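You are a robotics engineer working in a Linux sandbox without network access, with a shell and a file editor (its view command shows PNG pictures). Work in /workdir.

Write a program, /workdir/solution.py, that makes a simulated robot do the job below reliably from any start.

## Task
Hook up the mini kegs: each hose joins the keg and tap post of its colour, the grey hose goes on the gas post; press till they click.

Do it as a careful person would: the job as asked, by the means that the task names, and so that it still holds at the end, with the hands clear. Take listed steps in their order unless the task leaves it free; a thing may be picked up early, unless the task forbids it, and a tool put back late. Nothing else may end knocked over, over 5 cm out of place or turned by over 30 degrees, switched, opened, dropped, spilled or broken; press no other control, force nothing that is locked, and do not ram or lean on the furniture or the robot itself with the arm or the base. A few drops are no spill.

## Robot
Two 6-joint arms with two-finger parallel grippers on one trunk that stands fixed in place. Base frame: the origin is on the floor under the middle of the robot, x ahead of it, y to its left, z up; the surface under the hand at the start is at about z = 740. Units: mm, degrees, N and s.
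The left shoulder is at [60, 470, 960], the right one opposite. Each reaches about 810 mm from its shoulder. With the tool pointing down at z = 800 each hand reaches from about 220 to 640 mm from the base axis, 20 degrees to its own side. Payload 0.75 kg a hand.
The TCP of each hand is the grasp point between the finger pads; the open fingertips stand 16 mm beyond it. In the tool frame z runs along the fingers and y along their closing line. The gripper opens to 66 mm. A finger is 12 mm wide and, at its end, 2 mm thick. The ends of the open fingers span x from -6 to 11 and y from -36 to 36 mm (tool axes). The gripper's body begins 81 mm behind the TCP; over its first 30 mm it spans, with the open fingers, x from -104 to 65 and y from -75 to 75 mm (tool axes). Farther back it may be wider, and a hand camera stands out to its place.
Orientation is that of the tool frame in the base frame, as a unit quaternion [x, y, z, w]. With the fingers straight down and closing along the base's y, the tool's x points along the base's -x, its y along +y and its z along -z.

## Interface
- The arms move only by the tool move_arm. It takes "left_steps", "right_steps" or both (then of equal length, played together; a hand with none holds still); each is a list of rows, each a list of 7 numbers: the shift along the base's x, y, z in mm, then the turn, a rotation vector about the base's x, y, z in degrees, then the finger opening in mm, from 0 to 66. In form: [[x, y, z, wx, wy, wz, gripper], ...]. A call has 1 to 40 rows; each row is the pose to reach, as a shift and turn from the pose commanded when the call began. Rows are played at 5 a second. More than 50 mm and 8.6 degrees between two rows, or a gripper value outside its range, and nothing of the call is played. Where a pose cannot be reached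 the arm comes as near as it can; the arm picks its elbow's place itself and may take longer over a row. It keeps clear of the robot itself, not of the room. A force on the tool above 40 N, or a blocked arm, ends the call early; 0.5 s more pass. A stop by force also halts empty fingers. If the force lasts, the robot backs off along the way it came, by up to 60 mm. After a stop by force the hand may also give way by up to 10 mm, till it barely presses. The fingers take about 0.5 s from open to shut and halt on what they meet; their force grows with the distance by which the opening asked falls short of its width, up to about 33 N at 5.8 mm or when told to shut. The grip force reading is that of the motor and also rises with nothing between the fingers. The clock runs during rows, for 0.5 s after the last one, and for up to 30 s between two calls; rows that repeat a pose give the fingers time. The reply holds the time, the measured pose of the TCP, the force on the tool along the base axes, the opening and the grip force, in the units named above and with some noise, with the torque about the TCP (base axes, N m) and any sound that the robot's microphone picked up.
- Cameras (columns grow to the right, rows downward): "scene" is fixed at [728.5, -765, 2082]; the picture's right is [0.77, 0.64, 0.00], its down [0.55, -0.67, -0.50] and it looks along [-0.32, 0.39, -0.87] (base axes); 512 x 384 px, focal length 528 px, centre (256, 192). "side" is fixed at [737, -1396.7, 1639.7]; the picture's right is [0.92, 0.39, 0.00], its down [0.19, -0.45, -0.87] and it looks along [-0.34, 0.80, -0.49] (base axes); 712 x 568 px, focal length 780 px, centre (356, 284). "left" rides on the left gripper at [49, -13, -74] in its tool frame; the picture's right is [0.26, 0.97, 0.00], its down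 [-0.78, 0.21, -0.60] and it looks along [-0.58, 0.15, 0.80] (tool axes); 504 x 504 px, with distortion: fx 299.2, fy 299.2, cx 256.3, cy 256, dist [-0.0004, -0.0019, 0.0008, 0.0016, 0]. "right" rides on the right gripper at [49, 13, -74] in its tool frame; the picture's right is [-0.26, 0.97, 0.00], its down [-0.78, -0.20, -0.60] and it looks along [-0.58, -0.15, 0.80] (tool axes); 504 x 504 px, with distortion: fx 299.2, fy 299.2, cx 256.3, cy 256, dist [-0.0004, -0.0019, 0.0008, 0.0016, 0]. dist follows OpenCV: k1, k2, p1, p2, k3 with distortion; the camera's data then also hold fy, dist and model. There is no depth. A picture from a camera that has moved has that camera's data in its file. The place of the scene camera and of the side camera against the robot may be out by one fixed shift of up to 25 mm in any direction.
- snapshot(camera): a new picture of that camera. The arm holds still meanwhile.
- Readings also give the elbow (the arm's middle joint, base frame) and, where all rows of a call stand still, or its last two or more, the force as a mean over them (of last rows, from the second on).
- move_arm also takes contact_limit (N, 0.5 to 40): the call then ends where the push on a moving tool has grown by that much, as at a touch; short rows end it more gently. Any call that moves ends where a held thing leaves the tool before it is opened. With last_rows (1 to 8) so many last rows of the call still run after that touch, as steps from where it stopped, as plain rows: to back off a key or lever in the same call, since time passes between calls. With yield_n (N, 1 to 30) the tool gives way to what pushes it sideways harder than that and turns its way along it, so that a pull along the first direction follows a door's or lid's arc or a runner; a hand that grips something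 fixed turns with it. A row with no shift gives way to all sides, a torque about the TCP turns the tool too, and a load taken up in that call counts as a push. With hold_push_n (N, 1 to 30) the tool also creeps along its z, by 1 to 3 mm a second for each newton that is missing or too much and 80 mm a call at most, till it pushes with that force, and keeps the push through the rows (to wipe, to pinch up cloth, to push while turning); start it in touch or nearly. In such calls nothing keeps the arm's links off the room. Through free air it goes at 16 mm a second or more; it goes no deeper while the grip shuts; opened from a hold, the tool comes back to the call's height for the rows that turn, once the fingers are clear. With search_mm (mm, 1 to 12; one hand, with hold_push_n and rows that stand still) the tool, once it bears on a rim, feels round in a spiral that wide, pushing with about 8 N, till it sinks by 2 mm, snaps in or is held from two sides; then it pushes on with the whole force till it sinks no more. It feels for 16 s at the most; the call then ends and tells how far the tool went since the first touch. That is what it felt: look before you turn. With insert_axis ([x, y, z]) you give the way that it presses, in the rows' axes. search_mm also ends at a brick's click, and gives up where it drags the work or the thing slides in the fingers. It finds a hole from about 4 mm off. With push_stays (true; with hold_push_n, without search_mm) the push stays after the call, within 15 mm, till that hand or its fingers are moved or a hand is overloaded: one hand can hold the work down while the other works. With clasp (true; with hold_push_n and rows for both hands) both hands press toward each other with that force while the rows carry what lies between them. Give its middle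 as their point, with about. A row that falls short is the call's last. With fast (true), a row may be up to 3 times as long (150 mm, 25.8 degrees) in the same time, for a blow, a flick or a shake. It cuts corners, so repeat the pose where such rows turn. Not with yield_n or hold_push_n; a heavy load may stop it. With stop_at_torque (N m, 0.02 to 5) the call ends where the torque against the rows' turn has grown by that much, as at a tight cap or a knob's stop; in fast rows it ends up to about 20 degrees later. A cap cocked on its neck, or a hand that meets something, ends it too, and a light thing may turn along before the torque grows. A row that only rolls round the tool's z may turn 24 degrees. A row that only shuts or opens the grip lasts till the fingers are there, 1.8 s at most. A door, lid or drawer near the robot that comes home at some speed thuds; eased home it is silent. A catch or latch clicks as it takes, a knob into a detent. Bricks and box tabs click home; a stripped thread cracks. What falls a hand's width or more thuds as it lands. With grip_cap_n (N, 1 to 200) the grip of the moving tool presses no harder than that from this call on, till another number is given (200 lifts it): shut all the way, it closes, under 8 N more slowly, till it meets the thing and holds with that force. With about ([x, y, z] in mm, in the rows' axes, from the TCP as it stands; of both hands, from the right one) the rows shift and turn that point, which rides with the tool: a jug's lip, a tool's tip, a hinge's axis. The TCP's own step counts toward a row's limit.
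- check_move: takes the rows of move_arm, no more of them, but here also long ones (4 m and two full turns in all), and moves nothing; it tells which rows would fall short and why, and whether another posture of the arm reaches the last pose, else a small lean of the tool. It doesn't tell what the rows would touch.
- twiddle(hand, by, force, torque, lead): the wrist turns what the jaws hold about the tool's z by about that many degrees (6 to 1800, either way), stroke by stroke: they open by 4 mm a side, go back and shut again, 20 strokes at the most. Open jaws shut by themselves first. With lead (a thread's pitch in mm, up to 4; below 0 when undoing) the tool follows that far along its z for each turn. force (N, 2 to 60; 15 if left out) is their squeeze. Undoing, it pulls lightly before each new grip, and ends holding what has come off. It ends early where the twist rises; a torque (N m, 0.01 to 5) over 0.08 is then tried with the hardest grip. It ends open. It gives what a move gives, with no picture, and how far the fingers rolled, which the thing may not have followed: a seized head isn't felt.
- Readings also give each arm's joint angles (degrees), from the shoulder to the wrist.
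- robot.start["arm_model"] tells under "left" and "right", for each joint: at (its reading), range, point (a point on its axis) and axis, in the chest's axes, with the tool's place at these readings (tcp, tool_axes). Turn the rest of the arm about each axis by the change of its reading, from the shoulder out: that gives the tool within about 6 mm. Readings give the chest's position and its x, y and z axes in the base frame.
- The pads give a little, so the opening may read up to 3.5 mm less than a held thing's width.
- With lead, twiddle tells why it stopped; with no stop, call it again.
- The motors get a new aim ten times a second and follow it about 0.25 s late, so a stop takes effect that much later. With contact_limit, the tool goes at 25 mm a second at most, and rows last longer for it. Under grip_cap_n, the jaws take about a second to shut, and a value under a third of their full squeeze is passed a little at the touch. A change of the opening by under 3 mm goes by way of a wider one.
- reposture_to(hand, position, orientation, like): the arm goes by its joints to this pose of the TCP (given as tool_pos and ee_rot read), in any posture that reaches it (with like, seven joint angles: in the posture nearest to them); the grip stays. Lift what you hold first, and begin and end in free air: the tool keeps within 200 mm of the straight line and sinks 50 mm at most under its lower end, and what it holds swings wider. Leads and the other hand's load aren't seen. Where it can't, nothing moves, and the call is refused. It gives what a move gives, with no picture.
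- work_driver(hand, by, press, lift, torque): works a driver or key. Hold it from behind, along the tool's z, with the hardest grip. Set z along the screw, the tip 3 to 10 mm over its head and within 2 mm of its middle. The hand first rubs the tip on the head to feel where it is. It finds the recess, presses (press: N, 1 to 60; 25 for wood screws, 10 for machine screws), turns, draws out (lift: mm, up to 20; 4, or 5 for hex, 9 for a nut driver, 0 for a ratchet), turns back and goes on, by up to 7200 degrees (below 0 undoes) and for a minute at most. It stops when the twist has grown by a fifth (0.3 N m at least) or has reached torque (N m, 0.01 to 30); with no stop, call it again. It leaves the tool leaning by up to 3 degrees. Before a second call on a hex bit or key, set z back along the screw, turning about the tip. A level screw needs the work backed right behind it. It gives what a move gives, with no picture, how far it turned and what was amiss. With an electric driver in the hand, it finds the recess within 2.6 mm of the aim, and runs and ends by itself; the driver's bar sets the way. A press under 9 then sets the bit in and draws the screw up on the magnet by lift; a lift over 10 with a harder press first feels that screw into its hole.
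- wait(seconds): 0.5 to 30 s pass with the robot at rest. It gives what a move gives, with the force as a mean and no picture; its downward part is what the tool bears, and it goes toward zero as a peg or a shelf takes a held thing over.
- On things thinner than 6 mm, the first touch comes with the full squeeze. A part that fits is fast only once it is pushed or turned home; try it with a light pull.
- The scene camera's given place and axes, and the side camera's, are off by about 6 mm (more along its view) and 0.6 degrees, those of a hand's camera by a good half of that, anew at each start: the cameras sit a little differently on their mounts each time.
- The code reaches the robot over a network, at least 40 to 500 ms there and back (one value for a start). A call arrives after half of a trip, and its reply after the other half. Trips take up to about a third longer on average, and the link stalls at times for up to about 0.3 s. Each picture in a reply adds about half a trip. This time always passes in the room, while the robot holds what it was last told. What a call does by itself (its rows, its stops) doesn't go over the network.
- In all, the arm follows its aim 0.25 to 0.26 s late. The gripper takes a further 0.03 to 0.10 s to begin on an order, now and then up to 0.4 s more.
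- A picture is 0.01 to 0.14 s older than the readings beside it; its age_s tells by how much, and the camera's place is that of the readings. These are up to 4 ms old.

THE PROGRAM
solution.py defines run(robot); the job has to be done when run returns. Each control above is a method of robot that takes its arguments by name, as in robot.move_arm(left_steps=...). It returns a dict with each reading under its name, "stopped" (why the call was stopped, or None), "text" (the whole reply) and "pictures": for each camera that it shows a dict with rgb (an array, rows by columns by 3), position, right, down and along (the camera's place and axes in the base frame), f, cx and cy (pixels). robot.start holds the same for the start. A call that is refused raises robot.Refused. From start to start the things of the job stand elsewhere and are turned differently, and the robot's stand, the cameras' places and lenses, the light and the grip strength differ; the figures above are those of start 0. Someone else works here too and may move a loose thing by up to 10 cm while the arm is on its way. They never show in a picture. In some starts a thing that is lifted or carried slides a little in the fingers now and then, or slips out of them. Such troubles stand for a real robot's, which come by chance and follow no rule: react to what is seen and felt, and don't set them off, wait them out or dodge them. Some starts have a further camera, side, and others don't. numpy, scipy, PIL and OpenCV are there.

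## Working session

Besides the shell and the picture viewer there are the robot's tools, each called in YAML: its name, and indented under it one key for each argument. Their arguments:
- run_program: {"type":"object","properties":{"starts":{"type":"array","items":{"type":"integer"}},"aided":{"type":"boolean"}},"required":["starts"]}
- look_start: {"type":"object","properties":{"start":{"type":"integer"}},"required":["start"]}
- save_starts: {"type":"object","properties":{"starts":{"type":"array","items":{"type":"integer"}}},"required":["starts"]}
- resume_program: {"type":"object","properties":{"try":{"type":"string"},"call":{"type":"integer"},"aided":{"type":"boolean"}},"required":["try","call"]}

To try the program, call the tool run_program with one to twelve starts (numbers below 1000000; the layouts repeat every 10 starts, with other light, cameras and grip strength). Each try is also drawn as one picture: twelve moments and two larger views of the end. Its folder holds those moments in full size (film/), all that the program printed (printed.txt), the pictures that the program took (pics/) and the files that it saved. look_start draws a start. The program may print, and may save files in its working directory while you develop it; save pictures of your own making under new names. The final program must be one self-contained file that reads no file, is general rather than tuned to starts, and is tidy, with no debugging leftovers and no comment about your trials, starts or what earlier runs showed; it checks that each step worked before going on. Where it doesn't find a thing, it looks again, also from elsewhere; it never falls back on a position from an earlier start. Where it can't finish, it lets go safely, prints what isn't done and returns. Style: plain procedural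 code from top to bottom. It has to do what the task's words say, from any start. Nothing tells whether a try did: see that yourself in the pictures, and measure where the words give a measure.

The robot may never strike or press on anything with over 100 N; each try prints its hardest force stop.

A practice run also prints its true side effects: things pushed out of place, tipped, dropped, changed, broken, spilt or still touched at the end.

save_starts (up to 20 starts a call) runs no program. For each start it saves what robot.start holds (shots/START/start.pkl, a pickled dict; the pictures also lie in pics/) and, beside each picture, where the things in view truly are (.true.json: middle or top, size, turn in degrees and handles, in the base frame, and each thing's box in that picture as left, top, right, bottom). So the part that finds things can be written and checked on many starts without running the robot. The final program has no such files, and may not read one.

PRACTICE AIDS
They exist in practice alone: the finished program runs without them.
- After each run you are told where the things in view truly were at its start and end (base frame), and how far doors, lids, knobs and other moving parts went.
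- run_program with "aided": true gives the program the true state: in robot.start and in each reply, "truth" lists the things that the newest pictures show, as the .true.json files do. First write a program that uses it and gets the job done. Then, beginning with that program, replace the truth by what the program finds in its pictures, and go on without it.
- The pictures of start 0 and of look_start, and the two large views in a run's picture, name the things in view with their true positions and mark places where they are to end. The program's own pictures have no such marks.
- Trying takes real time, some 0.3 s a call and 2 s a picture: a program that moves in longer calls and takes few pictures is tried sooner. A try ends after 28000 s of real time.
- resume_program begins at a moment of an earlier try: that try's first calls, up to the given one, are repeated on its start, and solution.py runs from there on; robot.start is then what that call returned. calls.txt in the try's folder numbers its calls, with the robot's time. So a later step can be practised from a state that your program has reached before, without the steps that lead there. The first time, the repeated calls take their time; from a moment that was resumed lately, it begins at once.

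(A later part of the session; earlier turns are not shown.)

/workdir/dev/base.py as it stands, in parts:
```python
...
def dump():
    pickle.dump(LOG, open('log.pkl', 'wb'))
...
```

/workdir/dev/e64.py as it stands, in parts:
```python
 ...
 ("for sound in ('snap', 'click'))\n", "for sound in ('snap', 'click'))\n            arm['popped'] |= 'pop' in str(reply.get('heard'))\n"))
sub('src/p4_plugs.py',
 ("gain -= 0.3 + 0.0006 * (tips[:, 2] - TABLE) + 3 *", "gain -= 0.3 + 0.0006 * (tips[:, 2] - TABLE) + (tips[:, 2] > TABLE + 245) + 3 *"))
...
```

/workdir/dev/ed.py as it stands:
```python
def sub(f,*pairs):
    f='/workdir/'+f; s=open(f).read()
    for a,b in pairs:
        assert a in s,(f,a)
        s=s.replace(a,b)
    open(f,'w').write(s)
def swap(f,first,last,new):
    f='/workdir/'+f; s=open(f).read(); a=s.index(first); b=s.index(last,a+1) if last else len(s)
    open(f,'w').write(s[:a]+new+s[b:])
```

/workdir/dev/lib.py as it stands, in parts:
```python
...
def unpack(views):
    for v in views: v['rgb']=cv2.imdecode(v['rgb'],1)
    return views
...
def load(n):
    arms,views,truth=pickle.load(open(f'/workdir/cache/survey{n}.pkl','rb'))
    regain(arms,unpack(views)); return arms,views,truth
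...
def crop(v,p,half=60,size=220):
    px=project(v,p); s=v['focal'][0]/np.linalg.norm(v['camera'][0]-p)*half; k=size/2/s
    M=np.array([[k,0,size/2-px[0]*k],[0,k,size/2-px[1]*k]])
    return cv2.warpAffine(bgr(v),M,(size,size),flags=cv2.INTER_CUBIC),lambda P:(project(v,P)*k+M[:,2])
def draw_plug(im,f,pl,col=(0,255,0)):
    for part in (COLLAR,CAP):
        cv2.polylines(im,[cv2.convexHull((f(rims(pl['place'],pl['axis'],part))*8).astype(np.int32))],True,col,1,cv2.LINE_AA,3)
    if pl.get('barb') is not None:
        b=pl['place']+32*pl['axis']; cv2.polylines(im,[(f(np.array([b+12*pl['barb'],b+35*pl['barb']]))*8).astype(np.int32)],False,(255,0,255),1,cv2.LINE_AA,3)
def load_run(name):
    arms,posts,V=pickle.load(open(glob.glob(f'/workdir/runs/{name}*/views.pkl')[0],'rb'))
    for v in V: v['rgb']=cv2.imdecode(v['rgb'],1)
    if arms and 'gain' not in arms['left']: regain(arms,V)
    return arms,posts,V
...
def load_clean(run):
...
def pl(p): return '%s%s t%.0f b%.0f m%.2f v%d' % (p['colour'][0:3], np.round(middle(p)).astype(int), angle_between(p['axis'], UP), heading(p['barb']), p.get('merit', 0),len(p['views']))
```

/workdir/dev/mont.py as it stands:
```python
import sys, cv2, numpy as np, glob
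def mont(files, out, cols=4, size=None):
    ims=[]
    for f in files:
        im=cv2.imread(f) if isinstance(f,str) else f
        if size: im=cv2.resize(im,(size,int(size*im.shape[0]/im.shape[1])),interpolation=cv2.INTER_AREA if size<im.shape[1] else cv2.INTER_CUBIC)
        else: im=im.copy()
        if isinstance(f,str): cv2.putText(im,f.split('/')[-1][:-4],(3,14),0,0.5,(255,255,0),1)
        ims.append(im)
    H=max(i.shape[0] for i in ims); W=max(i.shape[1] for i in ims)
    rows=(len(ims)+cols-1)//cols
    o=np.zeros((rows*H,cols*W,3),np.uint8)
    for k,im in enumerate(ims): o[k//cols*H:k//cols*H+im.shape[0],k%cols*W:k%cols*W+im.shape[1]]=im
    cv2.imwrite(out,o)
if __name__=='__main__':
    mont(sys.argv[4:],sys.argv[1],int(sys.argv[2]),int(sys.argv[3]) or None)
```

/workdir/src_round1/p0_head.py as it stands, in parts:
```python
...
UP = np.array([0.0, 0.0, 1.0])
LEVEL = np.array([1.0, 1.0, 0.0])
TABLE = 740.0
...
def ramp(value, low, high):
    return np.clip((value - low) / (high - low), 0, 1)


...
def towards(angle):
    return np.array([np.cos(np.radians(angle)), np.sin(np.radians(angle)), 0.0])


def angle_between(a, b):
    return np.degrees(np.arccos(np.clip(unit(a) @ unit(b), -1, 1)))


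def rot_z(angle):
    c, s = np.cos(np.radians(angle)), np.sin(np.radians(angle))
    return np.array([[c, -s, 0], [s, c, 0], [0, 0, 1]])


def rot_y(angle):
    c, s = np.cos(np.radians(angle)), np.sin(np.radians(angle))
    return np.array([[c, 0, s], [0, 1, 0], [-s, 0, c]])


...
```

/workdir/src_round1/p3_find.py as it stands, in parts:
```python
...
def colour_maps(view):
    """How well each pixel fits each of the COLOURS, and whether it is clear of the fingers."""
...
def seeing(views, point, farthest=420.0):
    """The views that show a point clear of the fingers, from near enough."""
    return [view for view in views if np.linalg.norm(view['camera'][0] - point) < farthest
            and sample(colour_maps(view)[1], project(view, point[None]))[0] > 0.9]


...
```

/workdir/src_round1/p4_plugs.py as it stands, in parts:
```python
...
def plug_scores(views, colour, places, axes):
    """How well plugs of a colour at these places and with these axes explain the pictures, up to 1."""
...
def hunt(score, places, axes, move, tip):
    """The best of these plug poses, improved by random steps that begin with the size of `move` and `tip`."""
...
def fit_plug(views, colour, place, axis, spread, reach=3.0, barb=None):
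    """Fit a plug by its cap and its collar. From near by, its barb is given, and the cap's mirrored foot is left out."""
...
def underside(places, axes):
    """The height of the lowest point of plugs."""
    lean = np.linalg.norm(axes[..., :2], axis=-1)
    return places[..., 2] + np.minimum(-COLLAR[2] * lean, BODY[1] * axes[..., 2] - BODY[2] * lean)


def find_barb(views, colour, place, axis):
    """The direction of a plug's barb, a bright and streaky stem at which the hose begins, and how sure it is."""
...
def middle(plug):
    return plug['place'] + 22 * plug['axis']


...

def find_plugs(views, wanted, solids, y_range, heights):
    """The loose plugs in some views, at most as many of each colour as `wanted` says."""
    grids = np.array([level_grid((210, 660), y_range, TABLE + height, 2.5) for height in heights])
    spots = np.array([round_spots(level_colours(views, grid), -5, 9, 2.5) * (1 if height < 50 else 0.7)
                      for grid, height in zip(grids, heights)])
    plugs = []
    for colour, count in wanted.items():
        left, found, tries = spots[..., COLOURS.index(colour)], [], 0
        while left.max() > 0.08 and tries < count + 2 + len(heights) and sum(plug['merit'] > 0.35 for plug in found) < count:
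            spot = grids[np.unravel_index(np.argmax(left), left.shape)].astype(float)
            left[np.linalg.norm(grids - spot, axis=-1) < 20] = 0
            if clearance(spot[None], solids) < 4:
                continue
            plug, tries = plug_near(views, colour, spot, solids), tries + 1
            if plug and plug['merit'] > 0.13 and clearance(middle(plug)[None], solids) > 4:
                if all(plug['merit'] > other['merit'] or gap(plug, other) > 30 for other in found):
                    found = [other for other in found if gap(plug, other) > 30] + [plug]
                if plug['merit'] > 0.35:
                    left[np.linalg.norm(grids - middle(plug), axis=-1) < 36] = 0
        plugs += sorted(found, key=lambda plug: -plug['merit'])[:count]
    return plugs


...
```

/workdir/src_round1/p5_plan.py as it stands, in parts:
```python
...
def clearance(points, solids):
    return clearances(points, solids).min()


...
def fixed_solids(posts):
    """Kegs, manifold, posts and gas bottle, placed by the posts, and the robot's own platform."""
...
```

View /workdir/v/a.png

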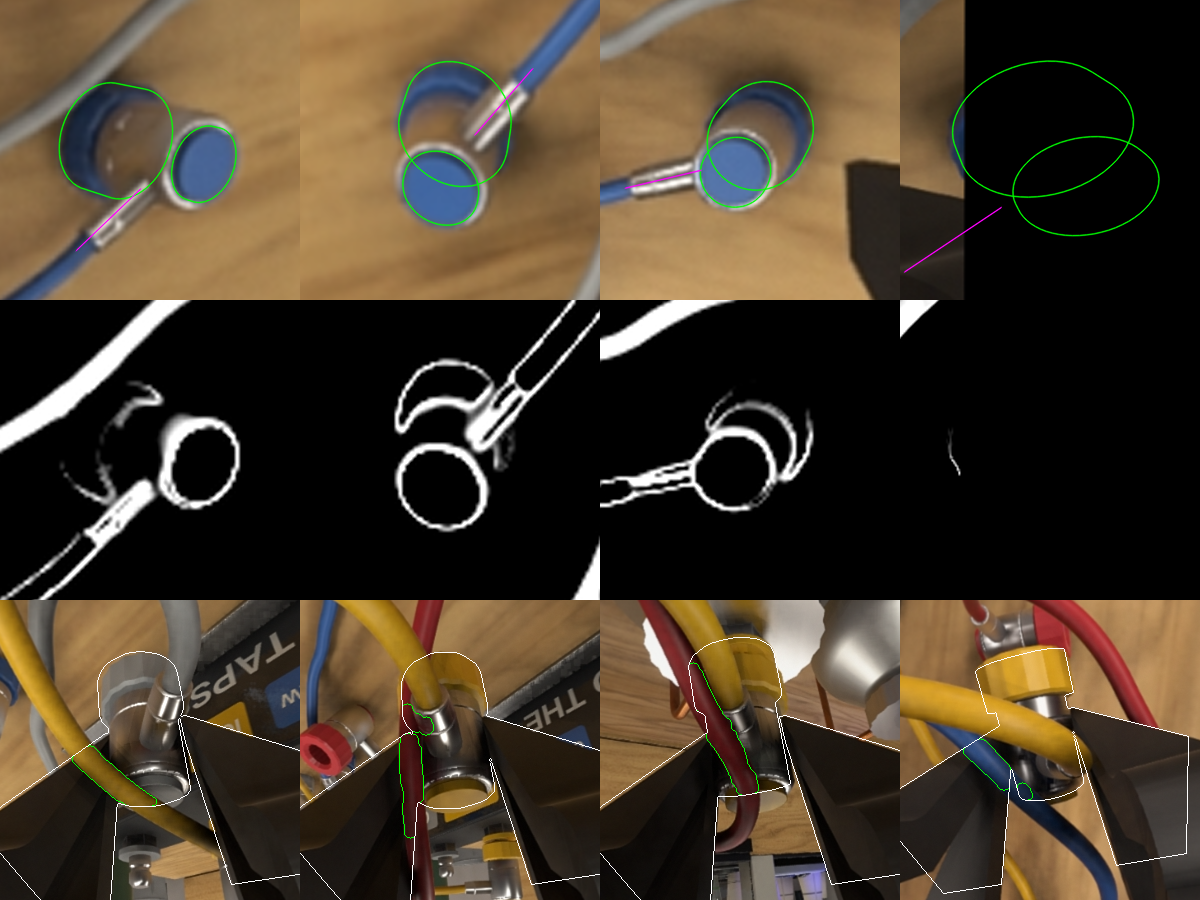

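```bash
cd /workdir && cat > dev/t70.py <<'EOF'
exec(open('/workdir/dev/lib.py').read())
work,get,C=load_clean('059_start414')
g=dict(colour='grey',place=np.array([462,-393,740.]),axis=UP,barb=towards(120))
rows=[]
_pn=plug_near
def plug_near(views,colour,spot,solids):
    r=_pn(views,colour,spot,solids); print('  near',spot,r and pl(r)); return r
for cs in ((49,51,53),(57,59,61)):
    views=[get(c) for c in cs]
    P=find_plugs(views,dict(grey=1),work['fixed'],(-563,-223),(16,44)); print([pl(p) for p in P])
    print('true',plug_scores(views,'grey',g['place'][None],UP[None]),fit_plug(views,'grey',g['place'],UP,(5,5,5,12,12)),find_barb(views,'grey',g['place'],UP))
    ims=[]
    for w in views:
        im,f=crop(w,middle(g),55,250); draw_plug(im,f,g); ims.append(im)
    rows.append(np.hstack(ims+[crop(dict(w,rgb=np.dstack([(colour_maps(w)[0][3]*255).astype(np.uint8)]*3)),middle(g),55,250)[0] for w in views]))
cv2.imwrite('/workdir/v/a.png',np.vstack(rows))
EOF
python dev/t70.py
```

```text
  near [ 462.5 -393.   784. ] gre[ 484 -392  766] t64 b118 m0.12 v3
  near [ 585. -328.  784.] None
  near [ 500.  -425.5  756. ] gre[ 516 -415  759] t91 b90 m0.10 v3
  near [ 607.5 -495.5  756. ] None
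  near [ 500. -283.  784.] gre[ 515 -280  759] t90 b90 m0.14 v3
[]
true [0.3] (array([ 462.9, -392.7,  739.5]), array([-0.,  0.,  1.]), np.float64(0.7208333333333333)) (array([-0.5,  0.9,  0. ]), np.float64(1.33191685117568))
  near [ 460. -393.  784.] gre[ 461 -393  763] t6 b13 m0.16 v1
  near [ 422.5 -403.   784. ] gre[ 432 -387  769] t53 b-46 m0.09 v1
  near [ 485.  -385.5  756. ] gre[ 500 -389  760] t68 b-56 m0.11 v1
  near [ 442.5 -395.5  756. ] gre[ 465 -391  754] t84 b-77 m0.13 v1
  near [ 465.  -370.5  756. ] gre[ 479 -373  766] t73 b-15 m0.11 v1
['gre[ 461 -393  763] t6 b13 m0.16 v1']
true [0.4] (array([ 463.6, -392.3,  741.1]), array([-0.1, -0. ,  1. ]), np.float64(0.654320987654321)) (array([1. , 0.2, 0. ]), np.float64(0.20638179350456484))
```

View /workdir/v/a.png

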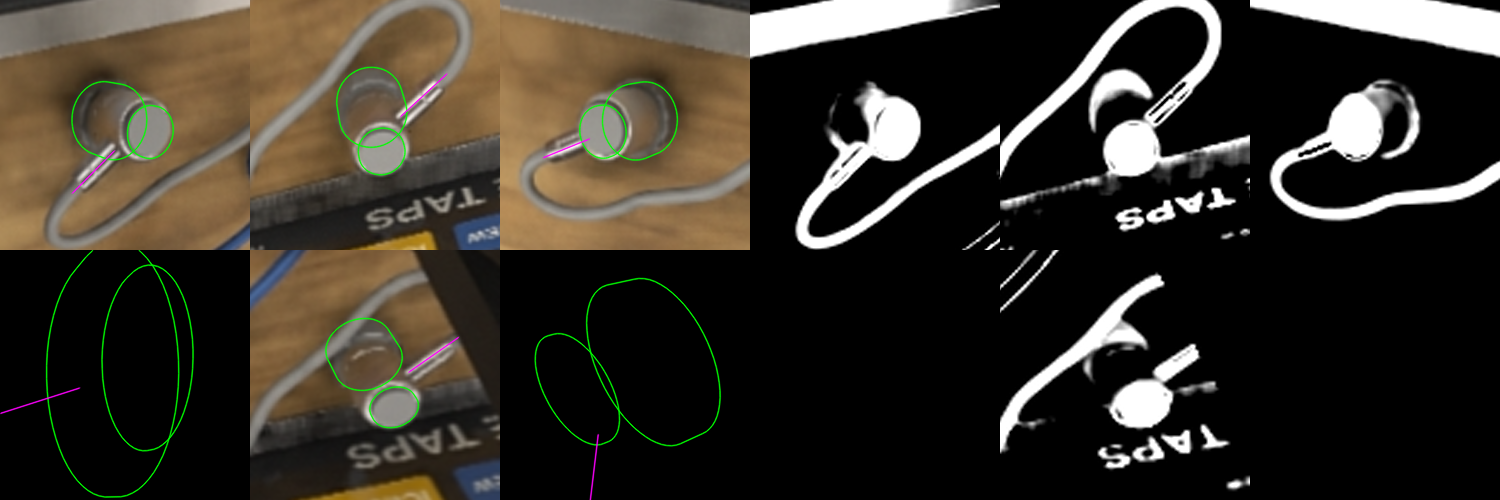

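```bash
cd /workdir && cat > /tmp/e.py <<'EOF'
import sys; sys.path.insert(0,'/workdir/dev')
from ed import *
swap('src/p4_plugs.py','def plug_near','def find_plugs','''def rate_plug(views, colour, place, axis, likeness):
    """A plug fitted from a rough pose, with a merit that tells how surely it is one."""
    place, axis, quality = fit_plug(views, colour, place, axis, (5, 5, 5, 12, 12))
    barb, sure = find_barb(views, colour, place, axis)
    merit = likeness * quality * (0.7 + 0.3 * ramp(sure, 0.03, 0.2)) * ramp(place[0], 200, 240)
    merit *= (0.6 if len(views) < 2 else 1.0) * (1 - 0.3 * ramp(underside(place, axis) - TABLE, 15, 40))
    return dict(colour=colour, place=place, axis=axis, barb=barb, views=views, merit=merit)


def plug_near(views, colour, spot, solids):
    """The plug, standing or not, that fits best near a patch of its colour, which may be its cap or its collar."""
    views = [view for view in seeing(views, spot, 480) if clearance(np.linspace(spot, view['camera'][0], 40), solids) > 0]
    views = sorted(views, key=lambda view: np.linalg.norm(view['camera'][0] - spot))[:4]
    if not views:
        return None
    axes = np.array([rot_z(azimuth) @ rot_y(tilt) @ UP for tilt in (3, 22, 45, 70, 92) for azimuth in range(0, 360, 20)] * 2)
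    places = spot - axes * np.repeat([44, 6.5], len(axes) // 2)[:, None]
    places[:, 2] += np.maximum(TABLE - underside(places, axes), 0 if spot[2] > TABLE + 50 else -100)

    def score(places, axes):
        height = underside(places, axes) - TABLE
        return plug_scores(views, colour, places, axes) - 0.1 * ramp(height, 6, 25) - 0.4 * ramp(height, -2, -15)

    guesses = [hunt(score, places, axes, 4.0, 10.0)]
    if angle_between(guesses[0][1], UP) > 15:
        guesses.append(hunt(score, np.tile(spot * LEVEL + TABLE * UP, (6, 1)), np.tile(UP, (6, 1)), 3.0, 1.0))
    plugs = [rate_plug(views, colour, *guess) for guess in guesses if guess[2] > 0.2]
    return max(plugs, key=lambda plug: plug['merit'], default=None)


''')
EOF
python /tmp/e.py; cat > dev/t71.py <<'EOF'
exec(open('/workdir/dev/lib.py').read())
import re,collections
cv2.setNumThreads(1)
new=plug_near; s=open('/workdir/src_round1/p4_plugs.py').read(); exec(s[s.index('def plug_near'):s.index('def find_plugs')]); old=plug_near
runs=[f.split('/')[3] for f in sorted(glob.glob('/workdir/runs/0[4-9]*/views.pkl')) if f.split('/')[3][:3] in ('043','045','047','050','051','057')][int(sys.argv[1])::2]
tot=collections.Counter(); t0=time.time()
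for name in runs[::-1]:
    if time.time()-t0>200: break
    arms,posts,V=load_run(name); fixed=fixed_solids(posts)
    trip=[eval(m) for m in re.findall(r'stock [0-2]\.\ds (\[[\d, ]+\])',open(f'/workdir/runs/{name}/dbg.txt').read())][:24]
    for ns in trip:
        views=[V[n] for n in ns]; y=np.mean([v['camera'][0][1] for v in views])
        T=[t for v in views for t in (v['truth'] or []) if t['name']=='grey hose plug' and t['centre'][2]<790 and abs(t['centre'][1]-y)<140]
        if not T or len(seeing(views,np.array(T[0]['centre'],float)))<2: continue
        t=T[0]; res=[]
        for plug_near in (old,new):
            P=find_plugs(views,dict(grey=1),fixed,(y-170,y+170),(16,44))
            res.append('none' if not P else 'good' if np.linalg.norm(middle(P[0])-t['centre'])<13 and abs(angle_between(P[0]['axis'],UP)-t['tilt'])<14 else 'bad')
        tot[t['tilt']<30,*res]+=1
        if res[0]!=res[1] or (res[1]!='good' and t['tilt']<30): print(name,ns,res,np.round(t['centre']),round(t['tilt']),P and pl(P[0]),flush=True)
        for v in views: v.pop('maps',0); v.pop('clear',0)
print(sorted(tot.items()))
EOF
export OMP_NUM_THREADS=1 OPENBLAS_NUM_THREADS=1; python dev/t71.py 0 > /tmp/a0 2>&1 & python dev/t71.py 1 > /tmp/a1 2>&1; wait; cat /tmp/a0 /tmp/a1
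```

```text
[((False, 'bad', 'bad'), 7), ((False, 'good', 'good'), 23), ((False, 'none', 'none'), 5), ((True, 'good', 'good'), 66)]
057_start240 [23, 24, 25] ['bad', 'bad'] [ 347. -365.  766.] 12 gre[ 441 -226  752] t91 b15 m0.27 v2
[((False, 'bad', 'bad'), 9), ((False, 'good', 'good'), 20), ((False, 'none', 'none'), 7), ((True, 'bad', 'bad'), 1), ((True, 'good', 'good'), 73)]
```

```bash
cd /workdir && python dev/t70.py | head -4; cat > dev/t72.py <<'EOF'
exec(open('/workdir/dev/lib.py').read())
import re,collections
runs=[f.split('/')[3] for f in sorted(glob.glob('/workdir/runs/0[4-9]*/views.pkl')) if f.split('/')[3][:3] in ('043','044','045','047','050','051','057')]
out=[]
for name in runs:
    arms,posts,V=pickle.load(open(f'/workdir/runs/{name}/views.pkl','rb')); seen=[]
    for ns in [eval(m) for m in re.findall(r'stock [0-2]\.\ds (\[[\d, ]+\])',open(f'/workdir/runs/{name}/dbg.txt').read())]:
        views=[V[n] for n in ns]; y=np.mean([v['camera'][0][1] for v in views])
        if len({v['hand'] for v in views})>1: continue
        for t in [t for v in views for t in (v['truth'] or []) if 'plug' in t['name'] and t['centre'][2]<790 and abs(t['centre'][1]-y)<90 and t['tilt']>30]:
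            if all(np.linalg.norm(np.array(t['centre'])-s)>4 for s in seen):
                seen.append(np.array(t['centre'])); out.append((name,ns,[dict(v,truth=None) for v in views],posts,t))
pickle.dump(out,open('/workdir/cache/lying.pkl','wb')); print(collections.Counter(o[4]['name'] for o in out))
EOF
python dev/t72.py; cat > dev/t73.py <<'EOF'
exec(open('/workdir/dev/lib.py').read())
import collections
cv2.setNumThreads(1)
if len(sys.argv)>2: exec(open(sys.argv[2]).read())
tot=collections.Counter(); ims=[]; t0=time.time()
for name,ns,views,posts,t in pickle.load(open('/workdir/cache/lying.pkl','rb')):
    c=t['name'].split()[0]
    if c not in sys.argv[1]: continue
    views=unpack([dict(v) for v in views]); y=np.mean([v['camera'][0][1] for v in views]); at=np.array(t['centre'],float)
    P=find_plugs(views,{c:1 if c=='grey' else 2},fixed_solids(posts),(y-170,y+170),(16,44)); P.sort(key=lambda p:np.linalg.norm(middle(p)-at))
    r='none' if not P else 'good' if np.linalg.norm(middle(P[0])-at)<11 and abs(angle_between(P[0]['axis'],UP)-t['tilt'])<14 else 'bad' if np.linalg.norm(middle(P[0])-at)<45 else 'far'
    n=len(seeing(views,at)); tot[c,n>1,r]+=1
    if r!='good' and n>1:
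        for w in seeing(views,at)[:2]:
            im,f=crop(w,at,50,150)
            if r=='bad': draw_plug(im,f,P[0])
            cv2.putText(im,'%s %d %s%s'%(name.replace('_start','-'),ns[0],r[0],'%.2f'%P[0]['merit'] if P else ''),(1,10),0,.36,(0,255,255),1); ims.append(im)
print(sorted(tot.items()),time.time()-t0)
ims=ims[:70]
while len(ims)%10: ims.append(ims[0]*0)
cv2.imwrite('/workdir/v/%s.png'%('a' if sys.argv[1]=='grey' else 'b'),np.vstack([np.hstack(ims[i:i+10]) for i in range(0,len(ims),10)]))
EOF
export OMP_NUM_THREADS=1 OPENBLAS_NUM_THREADS=1; python dev/t73.py grey & python dev/t73.py red,yellow,blue; wait
```

```text
  near [ 462.5 -393.   784. ] gre[ 463 -393  761] t1 b120 m0.24 v3
  near [ 585. -328.  784.] None
  near [ 500.  -425.5  756. ] gre[ 516 -415  759] t91 b90 m0.10 v3
  near [ 607.5 -495.5  756. ] None
Counter({'yellow hose plug': 108, 'red hose plug': 84, 'grey hose plug': 44, 'blue hose plug': 18})
[(('grey', False, 'none'), 1), (('grey', True, 'bad'), 12), (('grey', True, 'far'), 1), (('grey', True, 'good'), 21), (('grey', True, 'none'), 9)] 18.102509260177612
[(('blue', True, 'good'), 17), (('blue', True, 'none'), 1), (('red', False, 'bad'), 2), (('red', False, 'far'), 1), (('red', True, 'bad'), 11), (('red', True, 'far'), 2), (('red', True, 'good'), 64), (('red', True, 'none'), 4), (('yellow', False, 'bad'), 1), (('yellow', False, 'far'), 1), (('yellow', False, 'none'), 3), (('yellow', True, 'bad'), 2), (('yellow', True, 'good'), 94), (('yellow', True, 'none'), 7)] 102.36657524108887
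```

View /workdir/v/a.png

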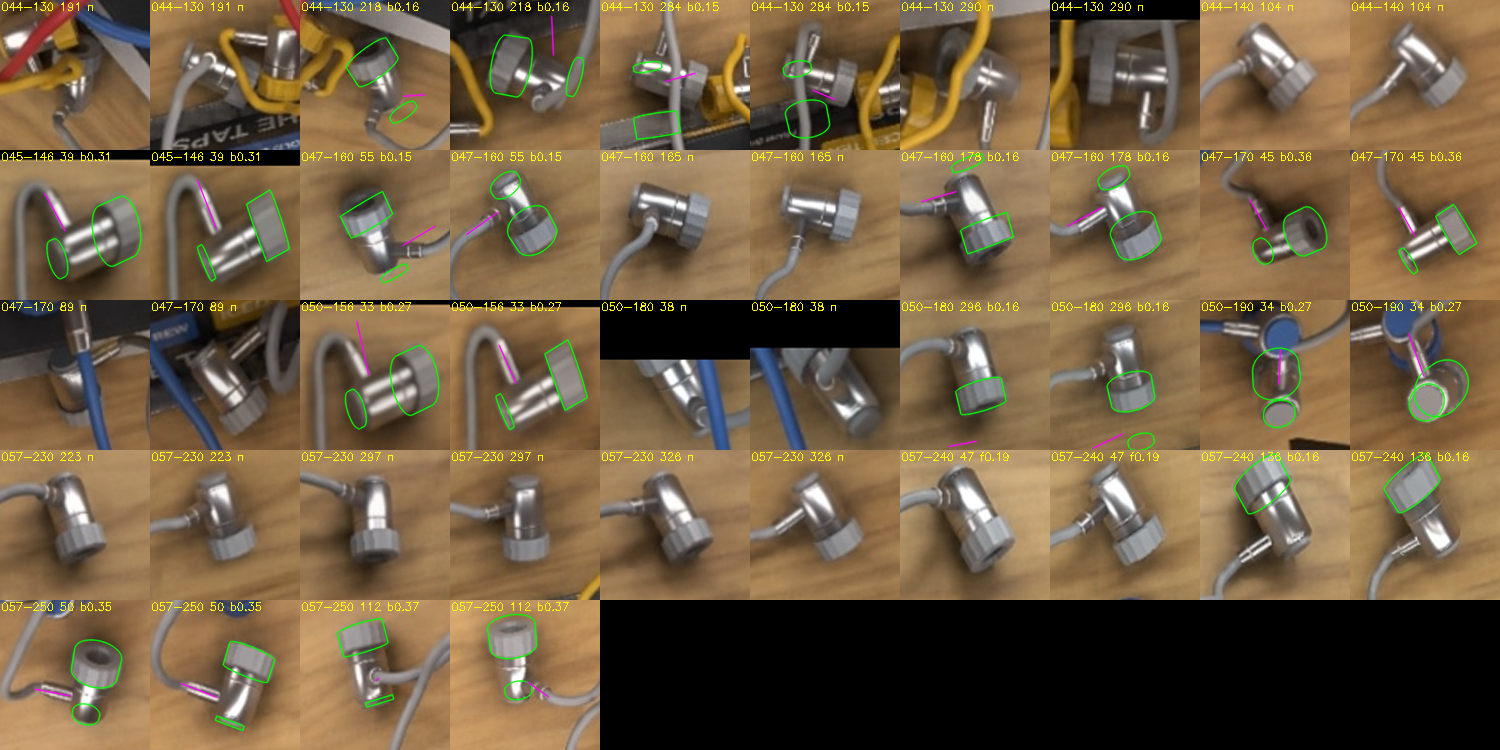

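```bash
cd /workdir && cmp solution.py sol_round1.py && echo same; ls; wc -l src/*.py; diff -r src src_round1 | head -80; cat build.sh
```

```text
same
__pycache__
build.sh
cache
dev
pics
runs
shots
sol_round1.py
solution.py
src
src_round1
src_v2
src_v3
src_v4
src_v5
src_v6
src_v7
src_v8
start0
v
xbuild.sh
    63 src/p0_head.py
   169 src/p1_arm.py
   202 src/p2_calib.py
   173 src/p3_find.py
   269 src/p4_plugs.py
   485 src/p5_plan.py
   706 src/p6_act.py
  2067 total
diff -r src/p4_plugs.py src_round1/p4_plugs.py
112,120d111
< def rate_plug(views, colour, place, axis, likeness):
<     """A plug fitted from a rough pose, with a merit that tells how surely it is one."""
<     place, axis, quality = fit_plug(views, colour, place, axis, (5, 5, 5, 12, 12))
<     barb, sure = find_barb(views, colour, place, axis)
<     merit = likeness * quality * (0.7 + 0.3 * ramp(sure, 0.03, 0.2)) * ramp(place[0], 200, 240)
<     merit *= (0.6 if len(views) < 2 else 1.0) * (1 - 0.3 * ramp(underside(place, axis) - TABLE, 15, 40))
<     return dict(colour=colour, place=place, axis=axis, barb=barb, views=views, merit=merit)
< 
< 
122c113
<     """The plug, standing or not, that fits best near a patch of its colour, which may be its cap or its collar."""
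---
>     """The plug that fits best near a patch of its colour, which may be its cap or its collar."""
135,139c126,133
<     guesses = [hunt(score, places, axes, 4.0, 10.0)]
<     if angle_between(guesses[0][1], UP) > 15:
<         guesses.append(hunt(score, np.tile(spot * LEVEL + TABLE * UP, (6, 1)), np.tile(UP, (6, 1)), 3.0, 1.0))
<     plugs = [rate_plug(views, colour, *guess) for guess in guesses if guess[2] > 0.2]
<     return max(plugs, key=lambda plug: plug['merit'], default=None)
---
>     place, axis, likeness = hunt(score, places, axes, 4.0, 10.0)
>     if likeness < 0.2:
>         return None
>     place, axis, quality = fit_plug(views, colour, place, axis, (5, 5, 5, 12, 12))
>     barb, sure = find_barb(views, colour, place, axis)
>     merit = likeness * quality * (0.7 + 0.3 * ramp(sure, 0.03, 0.2)) * ramp(place[0], 200, 240)
>     merit *= (0.6 if len(views) < 2 else 1.0) * (1 - 0.3 * ramp(underside(place, axis) - TABLE, 15, 40))
>     return dict(colour=colour, place=place, axis=axis, barb=barb, views=views, merit=merit)
#!/bin/bash
cd /workdir; cat src/p*.py > solution.py; [ "$1" = dev ] && cat dev/trace.py >> solution.py; python -m pyflakes solution.py 2>/dev/null; python -m py_compile solution.py; wc -l solution.py
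```

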